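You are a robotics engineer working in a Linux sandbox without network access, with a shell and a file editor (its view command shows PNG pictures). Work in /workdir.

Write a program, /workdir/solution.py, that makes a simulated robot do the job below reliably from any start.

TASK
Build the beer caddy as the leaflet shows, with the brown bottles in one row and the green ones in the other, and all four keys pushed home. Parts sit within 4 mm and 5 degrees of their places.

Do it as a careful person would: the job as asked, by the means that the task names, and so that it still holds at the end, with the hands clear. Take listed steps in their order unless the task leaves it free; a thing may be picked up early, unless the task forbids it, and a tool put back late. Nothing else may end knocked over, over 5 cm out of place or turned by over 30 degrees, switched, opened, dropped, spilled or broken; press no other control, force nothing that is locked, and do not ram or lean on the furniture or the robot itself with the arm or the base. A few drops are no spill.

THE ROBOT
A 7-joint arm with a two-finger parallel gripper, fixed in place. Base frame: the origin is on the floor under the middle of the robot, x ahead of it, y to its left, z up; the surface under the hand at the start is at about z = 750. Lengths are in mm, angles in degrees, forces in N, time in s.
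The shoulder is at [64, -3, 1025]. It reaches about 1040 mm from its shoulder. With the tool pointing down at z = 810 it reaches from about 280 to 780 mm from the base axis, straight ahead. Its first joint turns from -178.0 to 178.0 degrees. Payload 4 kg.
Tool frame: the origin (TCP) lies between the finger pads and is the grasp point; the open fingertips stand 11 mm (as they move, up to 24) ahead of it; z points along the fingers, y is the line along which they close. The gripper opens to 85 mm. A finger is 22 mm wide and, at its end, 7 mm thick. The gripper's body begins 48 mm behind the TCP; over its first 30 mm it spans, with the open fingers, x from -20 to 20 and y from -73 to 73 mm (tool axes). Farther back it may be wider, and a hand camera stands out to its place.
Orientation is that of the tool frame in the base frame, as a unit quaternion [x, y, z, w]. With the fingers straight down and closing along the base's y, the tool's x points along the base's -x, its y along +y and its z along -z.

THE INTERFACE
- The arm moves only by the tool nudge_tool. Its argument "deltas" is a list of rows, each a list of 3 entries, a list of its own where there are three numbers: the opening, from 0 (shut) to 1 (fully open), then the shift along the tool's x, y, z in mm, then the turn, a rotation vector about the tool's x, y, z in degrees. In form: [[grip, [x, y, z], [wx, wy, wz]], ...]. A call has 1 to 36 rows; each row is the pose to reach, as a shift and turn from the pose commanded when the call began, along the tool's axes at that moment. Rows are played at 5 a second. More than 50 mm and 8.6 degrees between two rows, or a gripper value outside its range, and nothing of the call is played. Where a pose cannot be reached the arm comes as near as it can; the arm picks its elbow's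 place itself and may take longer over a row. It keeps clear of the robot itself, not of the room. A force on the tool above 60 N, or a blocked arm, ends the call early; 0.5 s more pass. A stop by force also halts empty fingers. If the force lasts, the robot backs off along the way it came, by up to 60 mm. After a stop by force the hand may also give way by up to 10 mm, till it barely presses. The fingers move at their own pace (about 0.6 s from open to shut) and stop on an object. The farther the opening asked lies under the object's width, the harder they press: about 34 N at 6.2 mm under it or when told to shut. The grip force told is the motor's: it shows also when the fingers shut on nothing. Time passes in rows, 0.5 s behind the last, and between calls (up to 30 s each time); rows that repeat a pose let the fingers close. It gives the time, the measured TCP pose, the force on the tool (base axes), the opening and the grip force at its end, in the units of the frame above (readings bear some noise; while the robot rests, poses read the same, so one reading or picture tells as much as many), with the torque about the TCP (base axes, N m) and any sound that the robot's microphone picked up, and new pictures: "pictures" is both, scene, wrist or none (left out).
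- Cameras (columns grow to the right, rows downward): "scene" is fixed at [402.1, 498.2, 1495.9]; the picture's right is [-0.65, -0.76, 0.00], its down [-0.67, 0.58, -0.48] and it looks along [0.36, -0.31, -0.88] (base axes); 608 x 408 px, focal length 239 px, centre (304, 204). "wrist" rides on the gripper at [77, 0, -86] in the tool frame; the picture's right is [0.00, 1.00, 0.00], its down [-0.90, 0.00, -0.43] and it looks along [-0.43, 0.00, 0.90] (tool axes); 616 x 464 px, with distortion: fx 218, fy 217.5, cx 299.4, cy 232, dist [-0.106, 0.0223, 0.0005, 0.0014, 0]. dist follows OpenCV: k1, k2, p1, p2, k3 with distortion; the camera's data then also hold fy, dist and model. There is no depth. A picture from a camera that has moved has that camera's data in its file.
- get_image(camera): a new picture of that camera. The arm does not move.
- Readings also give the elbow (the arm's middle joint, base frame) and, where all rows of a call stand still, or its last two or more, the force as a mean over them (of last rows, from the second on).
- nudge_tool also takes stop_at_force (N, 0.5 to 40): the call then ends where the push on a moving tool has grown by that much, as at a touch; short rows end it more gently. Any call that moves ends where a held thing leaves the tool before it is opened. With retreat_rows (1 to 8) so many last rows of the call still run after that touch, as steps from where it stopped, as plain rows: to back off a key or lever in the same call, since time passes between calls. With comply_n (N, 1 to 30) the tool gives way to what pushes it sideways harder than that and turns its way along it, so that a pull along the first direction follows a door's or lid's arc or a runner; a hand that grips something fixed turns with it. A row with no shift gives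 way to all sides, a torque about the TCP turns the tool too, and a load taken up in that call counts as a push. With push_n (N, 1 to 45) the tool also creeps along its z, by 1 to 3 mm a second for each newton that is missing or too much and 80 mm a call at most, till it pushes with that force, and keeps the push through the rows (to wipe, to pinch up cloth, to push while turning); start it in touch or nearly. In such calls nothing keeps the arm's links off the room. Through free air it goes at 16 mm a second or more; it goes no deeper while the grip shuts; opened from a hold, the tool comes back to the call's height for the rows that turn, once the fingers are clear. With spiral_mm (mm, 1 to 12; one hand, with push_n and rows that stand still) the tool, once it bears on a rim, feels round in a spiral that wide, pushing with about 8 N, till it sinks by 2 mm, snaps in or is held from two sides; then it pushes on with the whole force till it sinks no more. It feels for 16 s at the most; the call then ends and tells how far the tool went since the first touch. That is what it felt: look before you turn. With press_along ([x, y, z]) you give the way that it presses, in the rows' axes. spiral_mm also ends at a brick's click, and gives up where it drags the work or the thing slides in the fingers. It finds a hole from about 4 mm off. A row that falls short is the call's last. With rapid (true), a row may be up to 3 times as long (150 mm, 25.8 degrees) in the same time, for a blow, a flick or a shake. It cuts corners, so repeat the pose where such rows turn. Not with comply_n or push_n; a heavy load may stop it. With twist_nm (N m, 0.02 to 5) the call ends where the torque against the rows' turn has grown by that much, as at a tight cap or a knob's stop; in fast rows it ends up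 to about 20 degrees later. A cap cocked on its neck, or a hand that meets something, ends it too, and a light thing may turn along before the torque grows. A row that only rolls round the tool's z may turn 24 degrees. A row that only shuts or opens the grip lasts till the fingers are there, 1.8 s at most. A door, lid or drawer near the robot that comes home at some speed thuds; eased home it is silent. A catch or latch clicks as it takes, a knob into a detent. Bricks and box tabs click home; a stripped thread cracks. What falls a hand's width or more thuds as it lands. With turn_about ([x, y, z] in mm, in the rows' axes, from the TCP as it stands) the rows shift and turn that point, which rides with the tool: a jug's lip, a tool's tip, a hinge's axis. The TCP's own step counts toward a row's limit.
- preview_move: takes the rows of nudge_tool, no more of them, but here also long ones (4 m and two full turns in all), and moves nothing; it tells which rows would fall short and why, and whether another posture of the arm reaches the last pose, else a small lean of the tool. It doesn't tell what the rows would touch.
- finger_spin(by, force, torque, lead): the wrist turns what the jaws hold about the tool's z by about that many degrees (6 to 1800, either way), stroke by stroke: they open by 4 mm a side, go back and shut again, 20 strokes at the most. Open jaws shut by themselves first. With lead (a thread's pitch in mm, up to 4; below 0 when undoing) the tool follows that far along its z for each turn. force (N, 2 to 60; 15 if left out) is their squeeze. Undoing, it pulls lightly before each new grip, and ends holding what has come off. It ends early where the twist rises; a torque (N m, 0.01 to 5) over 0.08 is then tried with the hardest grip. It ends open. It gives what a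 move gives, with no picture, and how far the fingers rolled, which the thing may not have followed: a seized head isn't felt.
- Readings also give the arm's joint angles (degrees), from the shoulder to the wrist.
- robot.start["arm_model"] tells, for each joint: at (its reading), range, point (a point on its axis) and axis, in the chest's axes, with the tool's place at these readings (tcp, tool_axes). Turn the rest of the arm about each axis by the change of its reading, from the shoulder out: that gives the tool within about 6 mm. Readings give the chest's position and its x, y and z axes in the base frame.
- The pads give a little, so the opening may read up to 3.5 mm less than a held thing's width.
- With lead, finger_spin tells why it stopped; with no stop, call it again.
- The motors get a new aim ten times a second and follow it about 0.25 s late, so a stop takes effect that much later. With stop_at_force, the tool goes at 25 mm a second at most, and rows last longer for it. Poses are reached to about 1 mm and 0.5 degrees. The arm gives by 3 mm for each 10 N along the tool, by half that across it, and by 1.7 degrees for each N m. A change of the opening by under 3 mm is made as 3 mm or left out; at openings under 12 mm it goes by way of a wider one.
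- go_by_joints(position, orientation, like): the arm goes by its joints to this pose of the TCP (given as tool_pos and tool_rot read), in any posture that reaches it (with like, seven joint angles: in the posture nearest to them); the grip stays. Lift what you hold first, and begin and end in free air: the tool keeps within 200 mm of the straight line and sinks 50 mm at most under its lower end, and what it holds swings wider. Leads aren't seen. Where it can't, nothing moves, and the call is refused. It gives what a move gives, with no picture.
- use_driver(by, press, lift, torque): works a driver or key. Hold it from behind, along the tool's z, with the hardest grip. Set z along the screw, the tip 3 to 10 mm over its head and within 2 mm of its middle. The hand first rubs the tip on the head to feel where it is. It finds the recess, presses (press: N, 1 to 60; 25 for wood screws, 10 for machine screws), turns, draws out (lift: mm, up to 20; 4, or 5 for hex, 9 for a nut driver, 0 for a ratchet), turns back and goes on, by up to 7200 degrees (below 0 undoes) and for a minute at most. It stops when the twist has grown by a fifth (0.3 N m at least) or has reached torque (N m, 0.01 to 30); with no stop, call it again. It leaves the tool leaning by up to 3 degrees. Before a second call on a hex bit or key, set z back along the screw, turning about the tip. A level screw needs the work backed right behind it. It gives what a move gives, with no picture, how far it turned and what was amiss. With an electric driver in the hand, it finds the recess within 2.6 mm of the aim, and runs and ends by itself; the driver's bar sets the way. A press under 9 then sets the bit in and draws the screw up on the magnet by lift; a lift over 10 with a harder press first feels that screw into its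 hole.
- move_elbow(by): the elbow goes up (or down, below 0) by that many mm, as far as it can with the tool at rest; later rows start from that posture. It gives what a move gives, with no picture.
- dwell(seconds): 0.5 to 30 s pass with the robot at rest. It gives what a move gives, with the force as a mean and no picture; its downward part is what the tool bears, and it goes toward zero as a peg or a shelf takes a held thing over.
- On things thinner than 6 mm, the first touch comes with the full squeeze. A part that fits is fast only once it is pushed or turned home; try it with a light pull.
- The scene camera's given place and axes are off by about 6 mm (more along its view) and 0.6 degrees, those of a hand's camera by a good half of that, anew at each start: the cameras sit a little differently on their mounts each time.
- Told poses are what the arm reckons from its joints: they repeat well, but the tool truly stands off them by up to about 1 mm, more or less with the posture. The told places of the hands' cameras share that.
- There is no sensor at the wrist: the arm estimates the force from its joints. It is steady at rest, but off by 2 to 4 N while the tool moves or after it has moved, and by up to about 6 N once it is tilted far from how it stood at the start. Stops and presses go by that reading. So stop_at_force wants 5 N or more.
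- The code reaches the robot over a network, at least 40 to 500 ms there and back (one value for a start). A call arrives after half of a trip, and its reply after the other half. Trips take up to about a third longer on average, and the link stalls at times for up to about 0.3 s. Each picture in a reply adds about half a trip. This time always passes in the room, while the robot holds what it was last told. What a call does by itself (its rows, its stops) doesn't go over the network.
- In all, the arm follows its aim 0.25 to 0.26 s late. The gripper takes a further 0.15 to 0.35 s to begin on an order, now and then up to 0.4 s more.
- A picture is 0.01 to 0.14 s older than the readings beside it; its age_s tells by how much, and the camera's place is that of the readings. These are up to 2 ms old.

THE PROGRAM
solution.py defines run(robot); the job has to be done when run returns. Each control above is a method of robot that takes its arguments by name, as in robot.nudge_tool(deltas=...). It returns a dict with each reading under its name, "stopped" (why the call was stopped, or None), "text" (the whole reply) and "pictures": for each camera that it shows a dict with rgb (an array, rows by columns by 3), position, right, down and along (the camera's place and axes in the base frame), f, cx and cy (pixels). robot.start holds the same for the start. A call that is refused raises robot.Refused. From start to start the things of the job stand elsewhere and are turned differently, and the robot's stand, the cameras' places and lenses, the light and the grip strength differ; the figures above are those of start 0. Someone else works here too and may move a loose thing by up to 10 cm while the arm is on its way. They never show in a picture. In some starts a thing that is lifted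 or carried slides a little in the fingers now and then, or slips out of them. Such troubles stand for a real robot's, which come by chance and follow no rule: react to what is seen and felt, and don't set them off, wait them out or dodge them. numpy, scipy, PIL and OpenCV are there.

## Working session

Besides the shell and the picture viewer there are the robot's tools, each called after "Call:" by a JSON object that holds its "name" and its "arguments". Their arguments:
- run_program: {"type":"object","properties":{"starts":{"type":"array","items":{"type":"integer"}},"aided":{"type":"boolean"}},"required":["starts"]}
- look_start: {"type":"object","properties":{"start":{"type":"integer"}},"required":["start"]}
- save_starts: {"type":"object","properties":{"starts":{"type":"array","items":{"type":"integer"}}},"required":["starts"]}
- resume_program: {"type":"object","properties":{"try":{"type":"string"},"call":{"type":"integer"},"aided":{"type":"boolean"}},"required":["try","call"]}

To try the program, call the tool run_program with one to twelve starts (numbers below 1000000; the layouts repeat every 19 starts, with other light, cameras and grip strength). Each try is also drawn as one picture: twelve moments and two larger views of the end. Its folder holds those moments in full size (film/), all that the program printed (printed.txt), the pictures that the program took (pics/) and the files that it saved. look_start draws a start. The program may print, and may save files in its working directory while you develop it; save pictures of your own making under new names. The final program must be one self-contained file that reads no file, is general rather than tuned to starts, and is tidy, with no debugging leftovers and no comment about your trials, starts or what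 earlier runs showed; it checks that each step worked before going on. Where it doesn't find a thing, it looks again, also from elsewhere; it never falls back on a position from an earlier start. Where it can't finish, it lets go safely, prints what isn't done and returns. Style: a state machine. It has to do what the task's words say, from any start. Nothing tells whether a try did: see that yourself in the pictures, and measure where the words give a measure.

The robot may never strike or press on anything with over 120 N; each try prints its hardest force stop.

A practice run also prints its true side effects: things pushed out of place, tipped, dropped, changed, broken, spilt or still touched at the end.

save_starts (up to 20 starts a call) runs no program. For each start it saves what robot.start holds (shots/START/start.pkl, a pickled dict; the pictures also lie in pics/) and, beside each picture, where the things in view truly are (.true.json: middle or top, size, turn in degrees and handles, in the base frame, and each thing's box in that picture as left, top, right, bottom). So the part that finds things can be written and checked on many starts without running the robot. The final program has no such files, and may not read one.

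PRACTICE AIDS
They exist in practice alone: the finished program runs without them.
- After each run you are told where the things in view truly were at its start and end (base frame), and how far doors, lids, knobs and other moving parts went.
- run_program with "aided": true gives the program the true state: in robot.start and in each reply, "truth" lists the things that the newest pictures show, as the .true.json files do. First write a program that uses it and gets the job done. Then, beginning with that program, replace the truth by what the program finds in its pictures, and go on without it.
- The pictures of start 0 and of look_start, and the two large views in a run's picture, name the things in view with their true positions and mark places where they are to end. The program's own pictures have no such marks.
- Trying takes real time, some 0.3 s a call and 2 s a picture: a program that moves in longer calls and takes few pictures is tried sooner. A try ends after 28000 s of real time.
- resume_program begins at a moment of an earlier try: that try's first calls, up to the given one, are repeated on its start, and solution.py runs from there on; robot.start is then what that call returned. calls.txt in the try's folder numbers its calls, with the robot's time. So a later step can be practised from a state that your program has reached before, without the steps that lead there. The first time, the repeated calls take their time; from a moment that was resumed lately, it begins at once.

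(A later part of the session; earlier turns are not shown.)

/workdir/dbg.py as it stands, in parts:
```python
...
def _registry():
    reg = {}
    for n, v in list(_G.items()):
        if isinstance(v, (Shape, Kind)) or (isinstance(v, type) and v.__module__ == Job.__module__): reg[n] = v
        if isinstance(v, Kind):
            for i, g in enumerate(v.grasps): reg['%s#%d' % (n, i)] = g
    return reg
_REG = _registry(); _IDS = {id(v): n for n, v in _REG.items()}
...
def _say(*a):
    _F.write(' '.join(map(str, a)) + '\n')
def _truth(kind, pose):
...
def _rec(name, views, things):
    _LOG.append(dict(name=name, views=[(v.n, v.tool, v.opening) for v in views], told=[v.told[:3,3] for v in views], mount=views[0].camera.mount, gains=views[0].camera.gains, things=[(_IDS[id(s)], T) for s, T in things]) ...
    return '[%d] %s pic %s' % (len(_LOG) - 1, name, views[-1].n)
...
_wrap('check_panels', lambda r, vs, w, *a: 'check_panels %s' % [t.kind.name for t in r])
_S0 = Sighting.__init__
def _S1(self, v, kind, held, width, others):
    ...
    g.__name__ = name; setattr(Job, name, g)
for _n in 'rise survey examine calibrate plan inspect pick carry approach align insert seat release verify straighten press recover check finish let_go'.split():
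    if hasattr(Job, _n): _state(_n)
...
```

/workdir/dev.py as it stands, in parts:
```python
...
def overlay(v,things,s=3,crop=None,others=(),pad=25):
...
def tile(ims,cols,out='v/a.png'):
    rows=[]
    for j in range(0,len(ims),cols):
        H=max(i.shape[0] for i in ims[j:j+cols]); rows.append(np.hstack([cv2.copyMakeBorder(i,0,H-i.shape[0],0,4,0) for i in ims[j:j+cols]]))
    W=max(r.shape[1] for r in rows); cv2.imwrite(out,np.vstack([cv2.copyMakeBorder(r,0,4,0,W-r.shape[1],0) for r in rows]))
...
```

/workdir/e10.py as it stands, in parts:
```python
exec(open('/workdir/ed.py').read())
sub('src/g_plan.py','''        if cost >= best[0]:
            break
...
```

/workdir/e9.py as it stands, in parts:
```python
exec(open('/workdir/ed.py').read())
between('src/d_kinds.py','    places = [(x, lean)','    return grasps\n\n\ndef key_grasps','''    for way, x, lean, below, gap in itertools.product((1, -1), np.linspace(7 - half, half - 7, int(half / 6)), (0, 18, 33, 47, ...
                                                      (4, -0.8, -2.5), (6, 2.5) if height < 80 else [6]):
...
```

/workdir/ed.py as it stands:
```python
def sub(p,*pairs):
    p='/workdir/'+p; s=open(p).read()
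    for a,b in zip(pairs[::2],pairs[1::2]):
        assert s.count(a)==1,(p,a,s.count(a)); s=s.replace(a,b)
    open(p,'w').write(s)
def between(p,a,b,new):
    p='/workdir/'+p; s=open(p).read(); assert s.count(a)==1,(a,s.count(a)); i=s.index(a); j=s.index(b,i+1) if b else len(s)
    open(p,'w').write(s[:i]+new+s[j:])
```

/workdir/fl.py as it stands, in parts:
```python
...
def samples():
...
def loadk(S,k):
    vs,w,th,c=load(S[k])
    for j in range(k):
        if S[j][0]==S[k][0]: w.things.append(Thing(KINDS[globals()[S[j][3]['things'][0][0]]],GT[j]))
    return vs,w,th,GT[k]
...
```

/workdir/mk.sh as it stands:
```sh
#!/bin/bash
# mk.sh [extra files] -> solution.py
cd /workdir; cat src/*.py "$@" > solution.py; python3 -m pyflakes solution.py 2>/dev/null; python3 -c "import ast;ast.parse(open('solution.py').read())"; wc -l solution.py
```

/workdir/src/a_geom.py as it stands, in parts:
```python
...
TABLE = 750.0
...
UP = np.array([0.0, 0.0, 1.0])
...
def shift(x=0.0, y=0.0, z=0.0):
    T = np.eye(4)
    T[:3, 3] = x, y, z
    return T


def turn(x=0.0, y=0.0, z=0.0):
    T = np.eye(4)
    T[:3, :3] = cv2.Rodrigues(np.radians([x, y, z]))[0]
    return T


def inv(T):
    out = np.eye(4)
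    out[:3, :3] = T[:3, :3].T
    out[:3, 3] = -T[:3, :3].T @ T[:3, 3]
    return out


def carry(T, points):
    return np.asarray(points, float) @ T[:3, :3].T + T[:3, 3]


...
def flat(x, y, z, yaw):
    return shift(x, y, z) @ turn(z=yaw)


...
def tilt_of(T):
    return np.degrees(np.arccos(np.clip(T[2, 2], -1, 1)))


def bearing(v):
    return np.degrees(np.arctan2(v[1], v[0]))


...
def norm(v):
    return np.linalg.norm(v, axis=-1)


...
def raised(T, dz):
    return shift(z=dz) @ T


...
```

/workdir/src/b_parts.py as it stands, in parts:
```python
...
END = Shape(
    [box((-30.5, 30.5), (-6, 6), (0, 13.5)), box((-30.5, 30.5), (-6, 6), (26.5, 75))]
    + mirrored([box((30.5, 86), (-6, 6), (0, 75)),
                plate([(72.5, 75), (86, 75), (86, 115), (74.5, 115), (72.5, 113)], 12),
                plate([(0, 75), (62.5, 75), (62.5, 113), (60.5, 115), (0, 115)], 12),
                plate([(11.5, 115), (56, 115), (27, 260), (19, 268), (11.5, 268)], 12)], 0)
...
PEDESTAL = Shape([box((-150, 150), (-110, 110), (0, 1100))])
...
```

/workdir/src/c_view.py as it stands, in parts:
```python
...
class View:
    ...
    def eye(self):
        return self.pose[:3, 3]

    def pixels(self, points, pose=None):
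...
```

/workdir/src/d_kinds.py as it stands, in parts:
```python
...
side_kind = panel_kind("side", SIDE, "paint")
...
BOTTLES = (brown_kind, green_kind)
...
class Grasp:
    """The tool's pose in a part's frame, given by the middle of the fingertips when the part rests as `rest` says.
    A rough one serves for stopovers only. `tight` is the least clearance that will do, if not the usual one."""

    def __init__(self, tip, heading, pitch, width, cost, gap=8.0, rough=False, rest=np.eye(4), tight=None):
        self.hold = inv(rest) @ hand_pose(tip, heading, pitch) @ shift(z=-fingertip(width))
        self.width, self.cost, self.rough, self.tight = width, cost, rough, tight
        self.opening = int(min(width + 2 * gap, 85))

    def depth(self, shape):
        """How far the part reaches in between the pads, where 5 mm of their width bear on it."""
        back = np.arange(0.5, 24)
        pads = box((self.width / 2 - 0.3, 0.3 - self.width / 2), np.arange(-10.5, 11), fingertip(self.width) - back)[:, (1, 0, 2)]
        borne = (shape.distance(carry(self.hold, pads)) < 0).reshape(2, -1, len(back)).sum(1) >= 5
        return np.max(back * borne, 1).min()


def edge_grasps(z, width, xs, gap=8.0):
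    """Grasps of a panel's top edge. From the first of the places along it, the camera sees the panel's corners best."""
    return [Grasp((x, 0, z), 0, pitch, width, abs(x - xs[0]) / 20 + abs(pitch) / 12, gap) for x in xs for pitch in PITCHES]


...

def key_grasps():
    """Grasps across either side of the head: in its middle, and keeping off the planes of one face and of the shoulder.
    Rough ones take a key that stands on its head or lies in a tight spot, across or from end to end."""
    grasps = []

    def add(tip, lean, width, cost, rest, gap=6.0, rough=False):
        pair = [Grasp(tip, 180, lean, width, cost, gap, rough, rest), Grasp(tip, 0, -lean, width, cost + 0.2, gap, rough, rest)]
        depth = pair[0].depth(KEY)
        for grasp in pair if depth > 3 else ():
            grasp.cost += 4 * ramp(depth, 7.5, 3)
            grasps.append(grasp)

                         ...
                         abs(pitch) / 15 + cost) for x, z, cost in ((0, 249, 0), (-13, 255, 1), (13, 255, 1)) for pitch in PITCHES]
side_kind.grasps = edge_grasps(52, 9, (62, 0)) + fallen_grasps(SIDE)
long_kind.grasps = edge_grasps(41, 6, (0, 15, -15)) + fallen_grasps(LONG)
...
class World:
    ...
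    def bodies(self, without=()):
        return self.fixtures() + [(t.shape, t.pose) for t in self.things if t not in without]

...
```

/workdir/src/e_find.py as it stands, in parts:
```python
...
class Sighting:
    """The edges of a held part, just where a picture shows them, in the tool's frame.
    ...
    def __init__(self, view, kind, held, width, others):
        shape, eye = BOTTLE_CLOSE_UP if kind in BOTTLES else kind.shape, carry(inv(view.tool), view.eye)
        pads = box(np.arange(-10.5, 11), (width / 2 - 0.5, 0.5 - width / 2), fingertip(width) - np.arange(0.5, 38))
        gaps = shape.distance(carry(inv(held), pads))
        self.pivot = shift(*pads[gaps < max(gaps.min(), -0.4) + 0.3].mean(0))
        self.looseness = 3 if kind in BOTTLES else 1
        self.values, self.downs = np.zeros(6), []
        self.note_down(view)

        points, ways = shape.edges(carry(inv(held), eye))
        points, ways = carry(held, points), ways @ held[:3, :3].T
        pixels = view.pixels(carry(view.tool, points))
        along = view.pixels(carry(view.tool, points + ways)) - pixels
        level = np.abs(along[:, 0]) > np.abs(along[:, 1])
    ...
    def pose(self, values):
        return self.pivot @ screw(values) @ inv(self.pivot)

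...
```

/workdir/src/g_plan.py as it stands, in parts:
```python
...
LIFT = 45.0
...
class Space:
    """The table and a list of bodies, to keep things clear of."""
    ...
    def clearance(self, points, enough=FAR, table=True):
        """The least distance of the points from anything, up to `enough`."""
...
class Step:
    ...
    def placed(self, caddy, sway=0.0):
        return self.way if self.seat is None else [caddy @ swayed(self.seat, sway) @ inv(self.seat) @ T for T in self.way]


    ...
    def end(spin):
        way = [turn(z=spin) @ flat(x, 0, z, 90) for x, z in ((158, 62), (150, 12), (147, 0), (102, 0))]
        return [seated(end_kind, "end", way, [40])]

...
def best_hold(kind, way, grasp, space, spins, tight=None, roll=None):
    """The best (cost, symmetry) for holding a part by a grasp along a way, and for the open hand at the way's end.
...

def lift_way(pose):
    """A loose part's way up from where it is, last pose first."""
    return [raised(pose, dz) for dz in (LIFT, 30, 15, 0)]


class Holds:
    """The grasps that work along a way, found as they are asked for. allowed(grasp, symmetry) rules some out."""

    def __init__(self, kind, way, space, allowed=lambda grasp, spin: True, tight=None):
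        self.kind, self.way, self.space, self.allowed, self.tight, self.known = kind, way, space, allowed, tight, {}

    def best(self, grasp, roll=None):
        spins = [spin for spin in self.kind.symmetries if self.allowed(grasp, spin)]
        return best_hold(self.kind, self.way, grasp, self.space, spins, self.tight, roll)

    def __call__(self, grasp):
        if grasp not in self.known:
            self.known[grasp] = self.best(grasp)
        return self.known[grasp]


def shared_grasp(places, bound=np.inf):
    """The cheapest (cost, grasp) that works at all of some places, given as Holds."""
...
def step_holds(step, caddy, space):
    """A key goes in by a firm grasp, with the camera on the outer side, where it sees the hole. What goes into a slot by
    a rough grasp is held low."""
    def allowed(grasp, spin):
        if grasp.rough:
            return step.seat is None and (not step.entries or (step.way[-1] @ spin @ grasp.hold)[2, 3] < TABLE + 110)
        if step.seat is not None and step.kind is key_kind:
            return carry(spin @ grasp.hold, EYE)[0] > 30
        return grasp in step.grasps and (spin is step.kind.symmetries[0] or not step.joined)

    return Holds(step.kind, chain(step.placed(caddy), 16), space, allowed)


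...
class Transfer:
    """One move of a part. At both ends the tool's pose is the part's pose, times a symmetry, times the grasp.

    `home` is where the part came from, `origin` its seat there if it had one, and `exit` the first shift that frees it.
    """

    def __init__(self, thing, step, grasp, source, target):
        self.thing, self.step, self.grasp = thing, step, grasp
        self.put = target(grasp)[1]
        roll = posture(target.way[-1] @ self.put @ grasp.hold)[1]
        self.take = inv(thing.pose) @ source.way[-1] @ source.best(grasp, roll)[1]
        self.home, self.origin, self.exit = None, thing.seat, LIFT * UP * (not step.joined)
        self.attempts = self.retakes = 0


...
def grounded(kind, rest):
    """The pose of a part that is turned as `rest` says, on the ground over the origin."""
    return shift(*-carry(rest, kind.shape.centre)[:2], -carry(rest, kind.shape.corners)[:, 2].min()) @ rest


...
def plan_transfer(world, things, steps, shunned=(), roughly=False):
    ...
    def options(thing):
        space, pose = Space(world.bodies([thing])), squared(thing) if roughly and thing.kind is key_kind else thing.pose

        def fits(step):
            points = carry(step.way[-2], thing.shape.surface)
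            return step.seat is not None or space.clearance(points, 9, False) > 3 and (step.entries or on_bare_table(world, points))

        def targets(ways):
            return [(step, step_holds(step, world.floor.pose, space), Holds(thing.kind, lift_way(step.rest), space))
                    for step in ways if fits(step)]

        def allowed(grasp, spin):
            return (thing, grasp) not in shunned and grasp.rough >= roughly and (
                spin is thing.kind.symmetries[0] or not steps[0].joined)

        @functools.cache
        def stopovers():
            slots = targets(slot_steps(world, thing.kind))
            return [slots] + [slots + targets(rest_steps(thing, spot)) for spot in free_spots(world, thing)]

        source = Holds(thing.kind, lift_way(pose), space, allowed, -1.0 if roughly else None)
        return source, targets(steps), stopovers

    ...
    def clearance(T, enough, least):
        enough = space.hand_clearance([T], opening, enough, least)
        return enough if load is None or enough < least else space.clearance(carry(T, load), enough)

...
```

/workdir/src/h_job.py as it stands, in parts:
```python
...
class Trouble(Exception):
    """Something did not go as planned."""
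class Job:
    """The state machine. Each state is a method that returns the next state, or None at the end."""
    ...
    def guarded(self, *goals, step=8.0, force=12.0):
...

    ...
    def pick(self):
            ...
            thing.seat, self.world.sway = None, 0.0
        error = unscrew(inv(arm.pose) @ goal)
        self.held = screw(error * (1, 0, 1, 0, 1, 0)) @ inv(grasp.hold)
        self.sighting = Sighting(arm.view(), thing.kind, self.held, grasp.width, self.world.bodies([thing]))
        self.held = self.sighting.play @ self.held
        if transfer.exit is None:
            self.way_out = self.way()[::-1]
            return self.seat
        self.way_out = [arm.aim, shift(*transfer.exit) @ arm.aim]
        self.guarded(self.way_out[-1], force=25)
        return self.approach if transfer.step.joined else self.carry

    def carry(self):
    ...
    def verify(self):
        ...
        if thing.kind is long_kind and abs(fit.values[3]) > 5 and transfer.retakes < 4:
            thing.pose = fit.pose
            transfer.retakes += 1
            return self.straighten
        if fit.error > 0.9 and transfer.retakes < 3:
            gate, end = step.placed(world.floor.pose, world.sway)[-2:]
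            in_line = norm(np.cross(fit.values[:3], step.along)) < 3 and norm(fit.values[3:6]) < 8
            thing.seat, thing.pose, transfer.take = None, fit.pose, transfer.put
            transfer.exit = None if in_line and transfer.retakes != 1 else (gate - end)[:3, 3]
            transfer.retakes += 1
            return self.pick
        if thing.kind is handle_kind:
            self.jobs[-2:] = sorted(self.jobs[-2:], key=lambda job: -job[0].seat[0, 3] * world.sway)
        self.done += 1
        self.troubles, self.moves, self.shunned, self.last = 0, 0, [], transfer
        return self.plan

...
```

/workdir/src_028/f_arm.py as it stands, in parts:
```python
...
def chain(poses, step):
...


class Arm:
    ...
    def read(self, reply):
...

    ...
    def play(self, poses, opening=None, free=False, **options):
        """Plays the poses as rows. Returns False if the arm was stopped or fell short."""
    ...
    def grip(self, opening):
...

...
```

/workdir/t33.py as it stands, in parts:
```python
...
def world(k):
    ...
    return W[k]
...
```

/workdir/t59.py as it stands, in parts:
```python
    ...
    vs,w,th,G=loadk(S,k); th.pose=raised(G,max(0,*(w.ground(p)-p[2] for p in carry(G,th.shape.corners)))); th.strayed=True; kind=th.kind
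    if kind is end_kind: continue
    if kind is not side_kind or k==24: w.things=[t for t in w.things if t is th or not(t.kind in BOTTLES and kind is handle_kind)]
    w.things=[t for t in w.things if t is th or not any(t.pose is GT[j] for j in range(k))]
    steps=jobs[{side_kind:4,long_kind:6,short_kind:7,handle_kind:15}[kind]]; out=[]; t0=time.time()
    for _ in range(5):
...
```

```bash
cd /workdir && cat d.sh; ./d.sh 029.33 | cut -c1-210 | head -90
```

```text
#!/bin/bash
# d.sh RUN [fromcall] [tocall] [v]: compact view of detail.txt
python3 - "$@" <<'P'
import sys,glob,re
f=glob.glob('/workdir/runs/%s/detail.txt'%(sys.argv[1].replace('.','_start') if '.' in sys.argv[1] else sys.argv[1]+'_*'))[0]; a=[x for x in sys.argv[2:] if x.isdigit()]
lo=int(a[0]) if a else 0; hi=int(a[1]) if len(a)>1 else 10**9; v='v' in sys.argv; n=0; pend=''
for l in open(f):
    m=re.match(r'\s+#(\d+)|[A-Z_]+  call (\d+)',l)
    if m: n=int(m.group(1) or m.group(2))
    if not lo<=n<=hi: continue
    l=re.sub(r' +',' ',l.rstrip()).replace('[ ','[').replace(' ]',']'); l=re.sub(r' \(\d\.\ds\)','',l)
    if l.startswith(' #') and 'STOP' not in l:
        if not v: continue
        if 'q' not in sys.argv: l=l.split(' q [')[0]
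    m=re.match(r'([A-Z_]+) call (\d+) t (\d+) real (\d+) job (\d+)',l)
    if m: pend+=('%s@%s(j%s) '%(m.group(1),m.group(2),m.group(5)) if m.group(1)=='PLAN' else '%s@%s '%(m.group(1).lower(),m.group(2))); continue
    print((pend+l)[:260]); pend=''
print(pend)
P
recover@244 rise@246 survey@246  UNEXPECTED caddy side [557.0, -298.0, 778.0] yaw 5.0 tilt 90 off 41
 [0] panel pic 262 side at [557.4 -298.8 778.6] z [-0. -100. -1.] sh 0.93 n 1246 score 1.93 T-est [-0.3 0.6 0.8] yaw 0.5 tilt 90/90.7 (55.0s)
 check_panels ['side'] (62.7s)
 [1] key pic 262 score 1.00 at [717.1 221.2 757.] z [-100. 0. 0.] T-est [-0. -0.2 -0.2] yaw -39.5 tilt 90/90.0
 [2] key pic 262 score 0.60 at [399.9 175.1 761.] z [0. 100. 0.] T-est [0.1 1. 0.1] yaw -1.3 tilt 93/90.0
 [3] stock pic 262 ['handl 530,271 t0', 'short 469,-209 t0', 'short 628,-196 t0', 'long 552,-246 t0', 'side 557,-298 t90', 'brown 385,355 t0', 'brown 530,339 t0', 'brown 635,339 t0', 'green 667,422 t0', 'green 
examine@262  [4] panel pic 271 side at [557.4 -298.5 778.4] z [0. -100. -1.] sh 0.86 n 1968 score 2.21 T-est [-0.4 0.4 0.5] yaw 0.5 tilt 90/90.8
PLAN@271(j5)  plan set down the side: side at [557.4 -298.5 778.4] tilt 90 g103 -> [720. -26.5 754.5] (12.3s)
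inspect@271 pick@271  [5] refit pic 274 side d [-0.5 0. 0.3] sh 0.94 n 109 T-est [0.1 0.4 0.4] yaw 0.2 tilt 90/90.8
carry@279  [7] slide pic 283 still y 0.4 sh 0.80 n 181 T-est [0.3 0.3 0.4] yaw 0.1 tilt 93/93.8
 UNEXPECTED caddy side [680.0, -25.0, 790.0] yaw 88.0 tilt 90 off 9
 [8] slide pic 285 SLID [-0.4 -0.3 5.1] y 0.5 sh 0.79 n 181 T-est [-0.5 0.5 0.4] yaw 0.1 tilt 90/90.3
 [9] slide pic 287 still y 0.7 sh 0.77 n 181 T-est [0.2 0.4 0.9] yaw -0.1 tilt 89/90.1
approach@287 align@288  [10] slide pic 289 still y 0.4 sh 0.86 n 181 T-est [-0.2 -0. 0.5] yaw 0.1 tilt 90/90.1
 [11] hold pic 289 xzp [-0.8 0. 0.1] cad [0.5 1.1 0.2 -0.1 0.] sh 0.75 n 101 sup 0.77 T-est [-1. 0.1 0.7] yaw -0.1 tilt 90/90.1 | T-est [-0.6 -0.5 -0.2]
insert@289 seat@290  touch beyond -0.5
release@293 examine@295  [12] panel pic 303 side at [680.5 -23.9 754.9] z [0. 100. -1.] sh 0.84 n 902 score 1.45 T-est [0.1 -0.9 0.5] yaw 0.2 tilt 90/90.6
PLAN@303(j5)  plan put back the side: side at [680.5 -23.9 754.9] tilt 90 g187 -> [606.1 -418.9 880.]
inspect@303 pick@303  [13] refit pic 307 side d [0.2 -0.9 0.2] sh 0.88 n 160 T-est [-0.8 -0.9 0.7] yaw -0.1 tilt 90/90.6
carry@312  [15] slide pic 315 still y -1.3 sh 0.90 n 178 T-est [-1.3 -0.1 0.1] yaw 0.1 tilt 91/91.0
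 [16] slide pic 318 still y -0.2 sh 0.73 n 178 T-est [-0. -0.5 0.3] yaw -44.9 tilt 90/89.9
approach@318 align@319  [17] slide pic 320 still y -0.1 sh 0.79 n 178 T-est [-0.2 -1. 0.5] yaw -37.6 tilt 90/89.9
 [18] hold pic 320 xzp [-0.2 0.6 0.1] cad [0. 0. 0. 0. 0.] sh 0.88 n 113 sup 0.67 T-est [0.1 -0.4 0.5] yaw -5.9 tilt 90/90.0 | T-est [-0.1 0.6 0.]
insert@320 seat@325  touch beyond -0.4
release@328 examine@330  [19] panel pic 338 side at [566.1 -422.2 880.3] z [100. -0. 0.] sh 0.81 n 809 score 1.30 T-est [-0.3 0.2 0.1] yaw 0.7 tilt 90/90.0
PLAN@338(j5)  plan side: side at [566.1 -422.2 880.3] tilt 89 g0 -> [0. -67.5 35.]
inspect@338 pick@338  [20] refit pic 341 side d [-0.1 0. -0.] sh 0.86 n 116 T-est [-0.3 0.2 -0.] yaw 0.7 tilt 90/90.0
carry@346  UNEXPECTED caddy side [553.0, -49.0, 1098.0] yaw -90.0 tilt 4 off 4
 [22] slide pic 349 SLID [0.3 -0.2 -2.1] y -0.3 sh 0.84 n 64 T-est [-1.1 -0.1 -2.1] yaw 0.1 tilt 4/2.3
 [23] slide pic 351 still y -0.5 sh 0.79 n 64 T-est [-1. 0.1 -2.8] yaw -0.3 tilt 6/6.0
 [24] slide pic 353 still y -0.6 sh 0.74 n 64 T-est [-1.2 0.6 -2.2] yaw -0.2 tilt 2/0.2
approach@353 align@354  [25] slide pic 355 still y -0.2 sh 0.85 n 64 T-est [-1. 0.5 -2.3] yaw 0.1 tilt 2/0.0
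 [26] hold pic 355 xzp [-0.5 0.4 -0.4] cad [-0.3 0.4 0.5 -0.1 0.] sh 0.90 n 109 sup 0.75 T-est [-1.7 0.6 -1.4] yaw 0.2 tilt 2/0.4 | T-est [0.1 0.2 -0.5]
insert@355  [27] hold pic 362 xzp [0. 0.1 -0.] cad [-0.6 -0.4 1.2 -0.1 0.] sh 0.86 n 104 sup 0.69 T-est [-1.4 -0. -0.3] yaw 0.0 tilt 1/0.1 | T-est [0.7 0.6 -1.2]
 [28] hold pic 366 xzp [-0.1 -0. -0.1] cad [-0. -0.1 0.7 -0.2 0.] sh 0.84 n 102 sup 0.73 T-est [-2.1 0.1 -0.9] yaw 0.0 tilt 2/0.2 | T-est [0.7 0.7 -0.7]
seat@368  touch beyond 1.1
release@371 verify@373  [29] seat pic 374 d [0.5 -0.1 -1.1 0. 0.3 0.2] cad [-0.9 -0.3 0.7 -0.1 0.] sh 1.00 n 138 err 0.31 T-est [-0.4 0.5 0.4] yaw 0.2 tilt 0/0.3
PLAN@374(j6)  plan long divider: long divider at [552.4 -246.6 790.5] tilt 0 g7 -> [0. 0. 21.]
inspect@374 pick@374  [30] refit pic 378 long divider d [0. 0.3 0.] sh 0.90 n 146 T-est [-0.4 -0.7 -0.5] yaw 0.5 tilt 0/0.0
carry@383  UNEXPECTED long divider [522.0, 1.0, 1093.0] yaw 110.0 tilt 3 off 5
 [32] slide pic 385 SLID [0.1 5.1 -1.9] y -1.0 sh 0.83 n 86 T-est [-0.6 0.6 0.4] yaw 0.3 tilt 3/1.9
 [33] slide pic 387 still y -1.1 sh 0.81 n 86 T-est [-0.3 0.7 -0.2] yaw 0.4 tilt 2/0.0
approach@387 align@388  [34] slide pic 389 still y -1.4 sh 0.78 n 86 T-est [-0.5 0.5 -0.4] yaw 0.0 tilt 1/0.3
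 [35] hold pic 389 xzp [0.1 -0.9 0.] cad [0.2 -0.4 0.8 0. 0.] sh 0.77 n 120 sup 0.85 T-est [-0.4 0.5 -1.2] yaw 0.1 tilt 1/0.3 | T-est [0.4 0.4 -0.8]
insert@389 seat@392  touch beyond 0.5
release@395 verify@398  [36] seat pic 399 d [-0.5 -0. 1.5 -0. 1.1 -0.] cad [-0. 0.3 0.5 0.1 0.] sh 0.94 n 155 err 0.41 T-est [0. 1.1 -2.5] yaw 0.4 tilt 0/1.1
PLAN@399(j7) 
```

```bash
cd /workdir && grep -h "STOP" runs/0*/detail.txt | sed -E 's/#[0-9]+//; s/[0-9.-]+/N/g; s/\[.*//' | sort | uniq -c | sort -rn | head; cat t.sh
```

```text
    443     STOP  {'stops so far': 'N, the hardest at N N'} 
     41     STOP stopped in row N: the force on the tool changed by as much   
     38     STOP stopped in row N: the force on the tool changed by as much a  
     31     STOP  {'out of reach, approached as far as the arm can': 'row N (row N: joint N at its end (N is at the shoulder); short by N mm and N degrees)'} 
     25     STOP  {'out of reach, approached as far as the arm can': 'row N (row N: joint N, N at its end (N is at the shoulder); short by N mm and N degrees)'} 
     22     STOP  {'heard': 'thud'} 
     14     STOP stopped in row N: the held thing left the tool; the commande  
     14     STOP None {"joints allow a turn about the tool's z of": 
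     12     STOP stopped in row N: the force on the tool changed by as much as was asked; the commanded pose now lies on the row's line, as far along as the tool got {'stopped in row N': "the force on the tool changed by as much as was asked; the commanded pose now lies on the row's line, as far along as the tool got"} 
      6     STOP stopped in row N: the held thing left the tool; the commande {'heard': 'thud'} 
#!/bin/bash
# t.sh RUN : only the troubles of each start of a run
cd /workdir; for d in $(ls -d runs/$1_* | sort -V); do s=${d##*start}; echo "== $1.$s $(tail -1 $d/printed.txt | cut -c1-200)"; ./d.sh $1.$s 2>/dev/null | awk '/PLAN@/{match($0,/PLAN@[0-9]+\(j[0-9]+\)/); j=substr($0,RSTART,RLENGTH); p=$0; sub(/.*plan /,"",p); shown=0} /TROUBLE|UNEXPECTED|STOP|Traceback/{if(!shown){print j, substr(p,1,75); shown=1}; print "     " substr($0,1,150)}' | head -${2:-25} ; done
```

```bash
cd /workdir && for d in runs/02[0-7]_* runs/028_*; do awk -v d=$d '/^[A-Z_]+  call/{st=$1; job=$NF} /left the tool/{print d, "job", job, st}' $d/detail.txt 2>/dev/null; done; for d in runs/02[0-8]_*; do echo -n "$(basename $d):$(grep -c '^CARRY' $d/detail.txt) "; done
```

```text
runs/025_start19 job 9 PICK
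runs/025_start19 job 16 LET_GO
runs/025_start21 job 2 CARRY
runs/025_start21 job 18 CARRY
runs/025_start22 job 0 APPROACH
runs/025_start25 job 1 PICK
runs/025_start25 job 10 PICK
runs/026_start19 job 15 CARRY
runs/026_start29 job 17 PICK
runs/027_start19 job 2 CARRY
runs/027_start19 job 7 PICK
runs/027_start30 job 1 CARRY
runs/027_start33 job 3 CARRY
runs/027_start33 job 5 CARRY
runs/027_start36 job 12 PICK
runs/028_start50 job 4 CARRY
runs/028_start51 job 4 CARRY
021_start25: 022_start25: 023_start25: 024_start21: 025_start19:19 025_start21:30 025_start22:6 025_start24:22 025_start25:25 025_start26:3 025_start27:22 025_start30:2 025_start31:2 025_start32:21 025_start33:21 025_start34:20 026_start19:32 026_start20:23 026_start21:23 026_start22:33 026_start23:19 026_start26:22 026_start28:19 026_start29:23 026_start30:26 026_start31:8 026_start33:10 026_start35:15 027_start19:25 027_start22:21 027_start30:2 027_start31:20 027_start33:7 027_start35:21 027_start36:25 027_start37:23 027_start38:21 027_start39:20 027_start40:24 027_start41:23 028_start50:3 028_start51:3 028_start52:3 028_start53:7 028_start54:9 028_start55:5 028_start56:9 028_start57:3 028_start58:3 028_start59:5 028_start60:5 028_start61:5 grep: runs/021_start25/detail.txt: No such file or directory
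grep: runs/022_start25/detail.txt: No such file or directory
grep: runs/023_start25/detail.txt: No such file or directory
grep: runs/024_start21/detail.txt: No such file or directory
```

```bash
cd /workdir && export OMP_NUM_THREADS=1 OPENBLAS_NUM_THREADS=1 && grep -n "def hand_pose" -A8 src/a_geom.py; grep -n "def levelled" -A5 src/a_geom.py; grep -n "def tilt_of" -A3 src/a_geom.py; grep -h "UNEXPECTED caddy end" runs/025_start22/detail.txt runs/025_start25/detail.txt runs/027_start30/detail.txt | head; cat > t63.py <<'EOF'
exec(open('fl.py').read())
S=samples(); ims=[]
for k in (2,3,17,18):
    vs,w,th,G=loadk(S,k); print(k,S[k][0],carry(G,th.shape.centre),'z',G[:3,2],'x',G[:3,0],'base',G[:3,3])
    c=carry(G,th.shape.centre); v=min(vs,key=lambda v:norm(v.pixels(c)-(300,232))+.3*norm(v.eye-c)); ims.append(cv2.resize(overlay(v,[(END,G)],1,(0,0,616,464)),None,fx=.8,fy=.8))
tile(ims,2)
EOF
python3 t63.py
```

```text
87:def hand_pose(point, heading, pitch=0.0):
88-    """Fingers down, the camera behind them as seen along the heading; pitch swings them forward."""
89-    return shift(*point) @ turn(z=heading) @ turn(y=180.0 - pitch)
90-
91-
92-# ---------------------------------------------------------------- shapes
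93-
94-def box(xs, ys, zs):
95-    return np.array(list(itertools.product(xs, ys, zs)), float)
58:def levelled(T):
59-    """The pose, standing on the table."""
60-    return flat(T[0, 3], T[1, 3], TABLE, yaw_of(T))
61-
62-
63-def tilt_of(T):
63:def tilt_of(T):
64-    return np.degrees(np.arccos(np.clip(T[2, 2], -1, 1)))
65-
66-
   UNEXPECTED caddy end [583.0, 193.0, 937.0] yaw -102.0 tilt 3 off 11
   UNEXPECTED caddy end [430.0, 66.0, 1146.0] yaw -83.0 tilt 4 off 39
   UNEXPECTED caddy end [222.0, -41.0, 763.0] yaw -46.0 tilt 96 off 205
   UNEXPECTED caddy end [220.0, -41.0, 762.0] yaw -46.0 tilt 96 off 207
   UNEXPECTED caddy end [218.0, -41.0, 761.0] yaw -45.0 tilt 95 off 209
   UNEXPECTED caddy end [217.0, -42.0, 761.0] yaw -44.0 tilt 95 off 210
   UNEXPECTED caddy end [216.0, -42.0, 760.0] yaw -44.0 tilt 95 off 211
   UNEXPECTED caddy end [216.0, -43.0, 760.0] yaw -44.0 tilt 95 off 211
   UNEXPECTED caddy end [215.0, -45.0, 753.0] yaw 0.0 tilt 93 off 211
2 028.52 [ 475.16 -523.25  807.45] z [ 0.47 -0.84 -0.28] x [-0.71 -0.18 -0.68] base [ 411.77 -411.14  844.44]
3 028.52 [ 450.15 -527.    760.86] z [ 0.7  -0.71 -0.02] x [-0.71 -0.7  -0.06] base [ 356.37 -431.31  763.58]
17 028.58 [702.92 238.85 777.55] z [ 0.76  0.64 -0.11] x [-0.59  0.75  0.28] base [601.21 152.91 792.55]
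18 028.58 [ 661.06 -292.53  798.64] z [ 0.16  0.98 -0.16] x [-0.83  0.22  0.51] base [ 640.24 -423.2   819.75]
```

View /workdir/v/a.png

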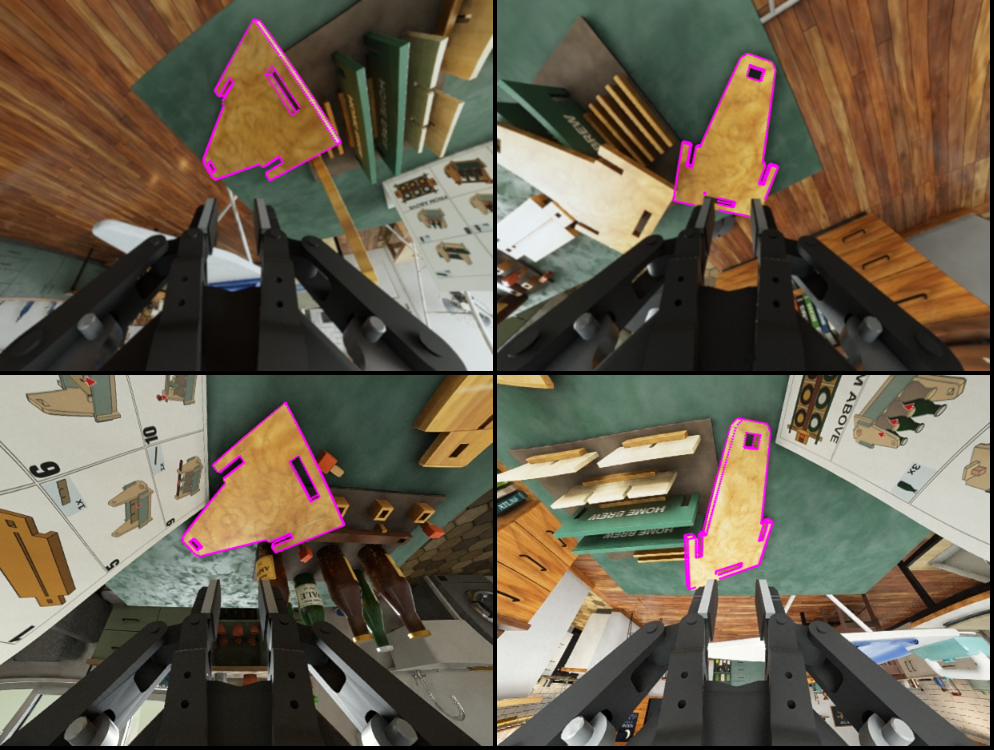

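```bash
cd /workdir && export OMP_NUM_THREADS=1 OPENBLAS_NUM_THREADS=1 && cat > /tmp/e.py <<'EOF'
exec(open('/workdir/ed.py').read())
sub('src/d_kinds.py','''def key_grasps():''','''def taper_grasps():
    """Rough grasps across the taper of an end that has fallen over."""
    return [Grasp((0, -z, 11 * np.sin(np.radians(lean)) - 6 - below), -90, -lean, width, 2 - below / 2, 6, True, turn(x=90), 0.1)
            for z, width in ((220, 73), (240, 65)) for lean in (10, 22, 34, 46, 58) for below in (2, -1, -3.5)]


def key_grasps():''','''side_kind.grasps = edge_grasps(52''','''end_kind.grasps += taper_grasps()
side_kind.grasps = edge_grasps(52''')
sub('src/e_find.py','self.looseness = 3 if kind in BOTTLES else 1','self.looseness = 3 if kind in BOTTLES or width > 50 else 1')
between('src/g_plan.py','def lift_way(pose):','class Holds:','''def lift_way(kind, pose, space):
    """A loose part's way up from where it is, last pose first. A fallen end is first stood up on its base."""
    way, about, pivot = [pose], np.cross(pose[:3, 2], UP), shift(*pose[:3, 3])
    for angle in np.linspace(0, tilt_of(pose), 8)[1:] if kind is end_kind and tilt_of(pose) > 30 else ():
        turned = pivot @ turn(*about / norm(about) * angle) @ inv(pivot) @ pose
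        heights = (raised(turned, dz) for dz in itertools.count(-6, 2))
        way.append(next(T for T in heights if space.clearance(carry(T, END.surface), 1) > -1))
    return [raised(way[-1], dz) for dz in (LIFT, 30, 15)] + way[::-1]


''')
sub('src/g_plan.py','lift_way(step.rest)','lift_way(thing.kind, step.rest, space)','lift_way(pose), space','lift_way(thing.kind, pose, space), space',
'''        self.home, self.origin, self.exit = None, thing.seat, LIFT * UP * (not step.joined)
''','''        self.home, self.origin = None, thing.seat
        self.exit = [np.eye(4)] if step.joined else [T @ inv(source.way[-1]) for T in source.way[-2::-1]]
''','and `exit` the first shift that frees it.','and `exit` the moves that free it.')
sub('src/h_job.py','''        self.way_out = [arm.aim, shift(*transfer.exit) @ arm.aim]
        self.guarded(self.way_out[-1], force=25)
''','''        self.way_out = [arm.aim] + [move @ arm.aim for move in transfer.exit]
        self.guarded(*self.way_out[1:], force=25)
''','else (gate - end)[:3, 3]\n','else [shift(*(gate - end)[:3, 3])]\n')
sub('t59.py',"    if kind is end_kind: continue\n","","{side_kind:4,","{end_kind:0,side_kind:4,")
EOF
python3 /tmp/e.py; ./mk.sh; grep -n "lift_way" *.py | grep -v solution; python3 t59.py 2 3 17 18
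cat > t64.py <<'EOF'
# share of flat ends on an empty table that can be stood up
exec(open('fl.py').read())
space=Space([(PEDESTAL,np.eye(4))]); 
for x,y in ((380,0),(500,0),(620,0),(740,0),(400,-300),(550,-300),(700,-250),(450,-520),(600,-500)):
    out=[]
    for yaw in range(0,360,30):
        P=flat(x,y,TABLE,bearing((x,y))+yaw+90)@grounded(end_kind,turn(x=90)); H=Holds(end_kind,lift_way(end_kind,P,space),space)
        c,g=shared_grasp([H]); out.append('  - ' if g is None else '%4.1f'%c)
    print(x,y,' '.join(out))
EOF
python3 t64.py
```

```text
2568 solution.py
e7.py:131:        source = Holds(thing.kind, lift_way(pose), space, allowed, -1.0 if roughly else None)
e9.py:63:''','''            return [(step, step_holds(step, world.floor.pose, space), Holds(thing.kind, lift_way(step.rest), space, lambda *_: True))
t61.py:7:    space=Space(w.bodies([th])); src=Holds(th.kind,lift_way(G),space,lambda *_:True)
2 end [-0.7 -0.7 -0.3] NONE 0s
3 end [-0.1 -1.  -0. ] NONE 0s
17 end [ 0.3  1.  -0.1] NONE 0s
18 end [ 0.5  0.8 -0.2] NONE 1s
380 0   -    -   7.5  8.8   -    -    -    -    -   8.8  7.5   - 
500 0   -   9.5  7.3  9.0   -    -    -    -    -   9.0  7.3  9.5
620 0   -   8.0  7.1 10.2   -    -    -    -    -  10.2  7.1  8.0
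740 0   -    -    -    -    -    -    -    -    -    -    -    - 
400 -300   -   7.9  7.3  9.6   -    -    -    -    -   8.7  7.1   - 
550 -300   -   8.8  7.3 11.2   -    -    -    -    -  10.0  7.0   - 
700 -250   -    -    -    -    -    -    -    -    -    -    -    - 
450 -520   -    -    -    -    -    -    -    -    -    -    -    - 
600 -500   -    -    -    -    -    -    -    -    -    -    -    - 
```

```bash
cd /workdir && export OMP_NUM_THREADS=1 OPENBLAS_NUM_THREADS=1 && cat > /tmp/e.py <<'EOF'
exec(open('/workdir/ed.py').read())
between('src/d_kinds.py','def taper_grasps():','def key_grasps():','''def taper_grasps():
    """Rough grasps across the taper of a fallen end. They work as hinges: once lifted, the end hangs nearly upright."""
    grasps = []
    for (z, width), way, pitch, below in itertools.product(((222, 72), (240, 65)), (1, -1), (20, 0, -18, -36), (2, -1, -3)):
        tip = 0, -z, 11 * abs(np.sin(np.radians(pitch))) - 6 - below
        grasps.append(Grasp(tip, -90 * way, pitch, width, 2.5 - below / 2 - way / 2, 6, True, turn(x=90), 0.1))
        grasps[-1].carried = Grasp((0, 0, z - 8), -90 * way, pitch + 15 * way, width, 0, 6)
    return grasps


''')
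sub('src/d_kinds.py','''    A rough one serves for stopovers only. `tight` is the least clearance that will do, if not the usual one."""''',
'''    A rough one serves for stopovers only. `tight` is the least clearance that will do, if not the usual one, and
    `carried` what the grasp turns into when the part is lifted."""''',
"self.width, self.cost, self.rough, self.tight = width, cost, rough, tight","self.width, self.cost, self.rough, self.tight, self.carried = width, cost, rough, tight, self")
between('src/g_plan.py','def lift_way(kind, pose, space):','class Holds:','''def lift_way(kind, pose):
    """The way along which the hand lifts a loose part, last pose first. The tip of a fallen end goes up in an arc."""
    if kind is not end_kind or tilt_of(pose) < 50:
        return [raised(pose, dz) for dz in (LIFT, 30, 15, 0)]
    outward = np.r_[pose[:2, 2], 0] / norm(pose[:2, 2])
    angles = np.radians(np.linspace(35, tilt_of(pose), 7))
    way = [shift(*230 * (np.sin(angle) * outward + np.cos(angle) * UP - pose[:3, 2])) @ pose for angle in angles]
    return [raised(way[0], dz) for dz in (110, 55)] + way


''')
sub('src/g_plan.py','lift_way(thing.kind, step.rest, space)','lift_way(thing.kind, step.rest)','lift_way(thing.kind, pose, space)','lift_way(thing.kind, pose)',
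'''    """The grasps that work along a way, found as they are asked for. allowed(grasp, symmetry) rules some out."""

    def __init__(self, kind, way, space, allowed=lambda grasp, spin: True, tight=None):
        self.kind, self.way, self.space, self.allowed, self.tight, self.known = kind, way, space, allowed, tight, {}
''','''    """The grasps that work along a way, found as they are asked for. allowed(grasp, symmetry) rules some out."""

    def __init__(self, kind, way, space, allowed=lambda grasp, spin: True, tight=None, carrying=False):
        self.kind, self.way, self.space, self.allowed, self.tight = kind, way, space, allowed, tight
        self.carrying, self.known = carrying, {}
''','return best_hold(self.kind, self.way, grasp, self.space, spins, self.tight, roll)','return best_hold(self.kind, self.way, grasp.carried if self.carrying else grasp, self.space, spins, self.tight, roll)',
'chain(step.placed(caddy), 16), space, allowed)','chain(step.placed(caddy), 16), space, allowed, carrying=True)',
'self.put @ grasp.hold)[1]','self.put @ grasp.carried.hold)[1]')
sub('src/h_job.py','''        return self.approach if transfer.step.joined else self.carry
''','''        return self.approach if transfer.step.joined else self.carry if grasp.carried is grasp else self.hang

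    def hang(self):
        """Finds how far an end has swung that was lifted by its taper."""
        view, transfer, hinge = self.arm.view(), self.transfer, self.sighting.pivot
        swung = np.array([view.tool @ hinge @ turn(y=angle) @ inv(hinge) @ self.held for angle in range(-120, 121, 2)])
        fit = fit_panel([view], self.world, transfer.thing, [T for T in swung if tilt_of(T) < 55])
        self.held = inv(view.tool) @ fit.pose
        self.sighting = Sighting(view, end_kind, self.held, transfer.grasp.width, self.world.bodies([transfer.thing]))
        return self.carry
''')
sub('t64.py','lift_way(end_kind,P,space)','lift_way(end_kind,P)')
sub('dbg.py',"'rise survey examine","'rise survey hang examine","_S0 = Sighting.__init__","""_fp0 = fit_panel
def fit_panel(vs, w, th, poses):
    f = _fp0(vs, w, th, poses)
    if len(vs) == 1: _say('  ', _rec('hang', vs, [(th.shape, f.pose)]), 'd', f.values, 'z', np.round(f.pose[2, :3] * 100), 'sh %.2f n %d' % (f.share, f.count), _truth(th.kind, f.pose))
    return f
_S0 = Sighting.__init__""",
"            for i, g in enumerate(v.grasps): reg['%s#%d' % (n, i)] = g\n","            for i, g in enumerate(v.grasps): reg['%s#%d' % (n, i)] = g\n")
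EOF
python3 /tmp/e.py; ./mk.sh; python3 t59.py 2 3 17 18; python3 t64.py
cat > drop.py <<'EOF'

# ---- dev only: let parts fall once, at the lift or in the carry
DROPS = {}
_rng = [None]; _fell = set()
def _fall(self, rows):
    t, arm = self.transfer, self.arm
    _fell.add(self.done); _say('DROP', t.thing.kind.name, 'at', carry(arm.pose @ self.held, t.thing.shape.centre))
    arm.play((rows + [rows[-1]] * 3)[:3], opening=t.grasp.width + 14); arm.grip(0)
    raise Trouble('dropped')
def _due(self, where):
    if _rng[0] is None:
        _rng[0] = np.random.default_rng(int(abs(self.world.rack[0, 3]) * 1000)); _rng.append({j: _rng[0].choice(w) for j, w in DROPS.items()}); _say('DROPS', _rng[1])
    return self.held is not None and self.transfer.step.seat is not None and self.done not in _fell and _rng[1].get(self.done) == where
_drive0, _guarded0 = Job.drive, Job.guarded
def _drive(self, rows, options):
    if _due(self, 'carry') and not options if self.world.site is not None else False:
        k = max(1, int(len(rows) * _rng[0].uniform() ** 1.5)); _drive0(self, rows[:k], options); _fall(self, rows[k - 1:])
    _drive0(self, rows, options)
def _guarded(self, *goals, **k):
    if k.get('force') == 25 and _due(self, 'lift'):
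        rows = chain([self.arm.aim, *goals], 5); n = _rng[0].integers(3, len(rows)); _guarded0(self, rows[n], **k); _fall(self, rows[n:])
    _guarded0(self, *goals, **k)
Job.drive, Job.guarded = _drive, _guarded
EOF
```

```text
2583 solution.py
2 end [-0.7 -0.7 -0.3] g43 w72 c3.5 lean 44>126 set[0 0 1] | g0 w12 c0.0 lean 0>0 SEAT 1s
3 end [-0.1 -1.  -0. ] g40 w72 c3.5 lean 17>108 set[0 0 1] | g0 w12 c0.0 lean 0>0 SEAT 0s
17 end [ 0.3  1.  -0.1] NONE 0s
18 end [ 0.5  0.8 -0.2] NONE 0s
380 0  8.0  7.8  7.5  7.1  7.2  7.4  7.6  7.4  7.2  7.1  7.5  7.8
500 0  7.5  7.6  6.6  6.7  7.2  7.7  7.9  7.7  7.2  6.7  6.6  7.6
620 0  7.8  7.3  6.8  6.8  6.8  6.9  6.8  6.9  6.8  6.8  6.8  7.3
740 0  7.8  6.9  8.9   -   7.6  7.4  8.4  7.4  7.6   -   8.9  6.9
400 -300  7.5  7.2  6.5  6.7  7.2  7.5  7.7  7.4  7.0  6.7  6.5  8.1
550 -300  7.9  7.2  6.7  7.0  6.8  7.0  7.0  7.0  6.7  7.0  6.8  7.3
700 -250  8.0  7.0  8.9   -   7.6  7.4  8.2  7.4  8.0   -   9.1  7.0
450 -520  7.7  6.7  7.7   -   7.3  7.8  8.9  7.3  7.3   -   7.1  7.1
600 -500  9.9  8.5   -    -   9.6  8.4  9.0  7.9   -    -  10.5  9.2
```

```bash
cd /workdir && ./mk.sh dbg.py drop.py && echo "STOP = 2; DROPS = {0: ('lift', 'carry', 'carry'), 1: ('lift', 'carry', 'carry')}; PATIENCE = 5" >> solution.py
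```

```text
2748 solution.py
```

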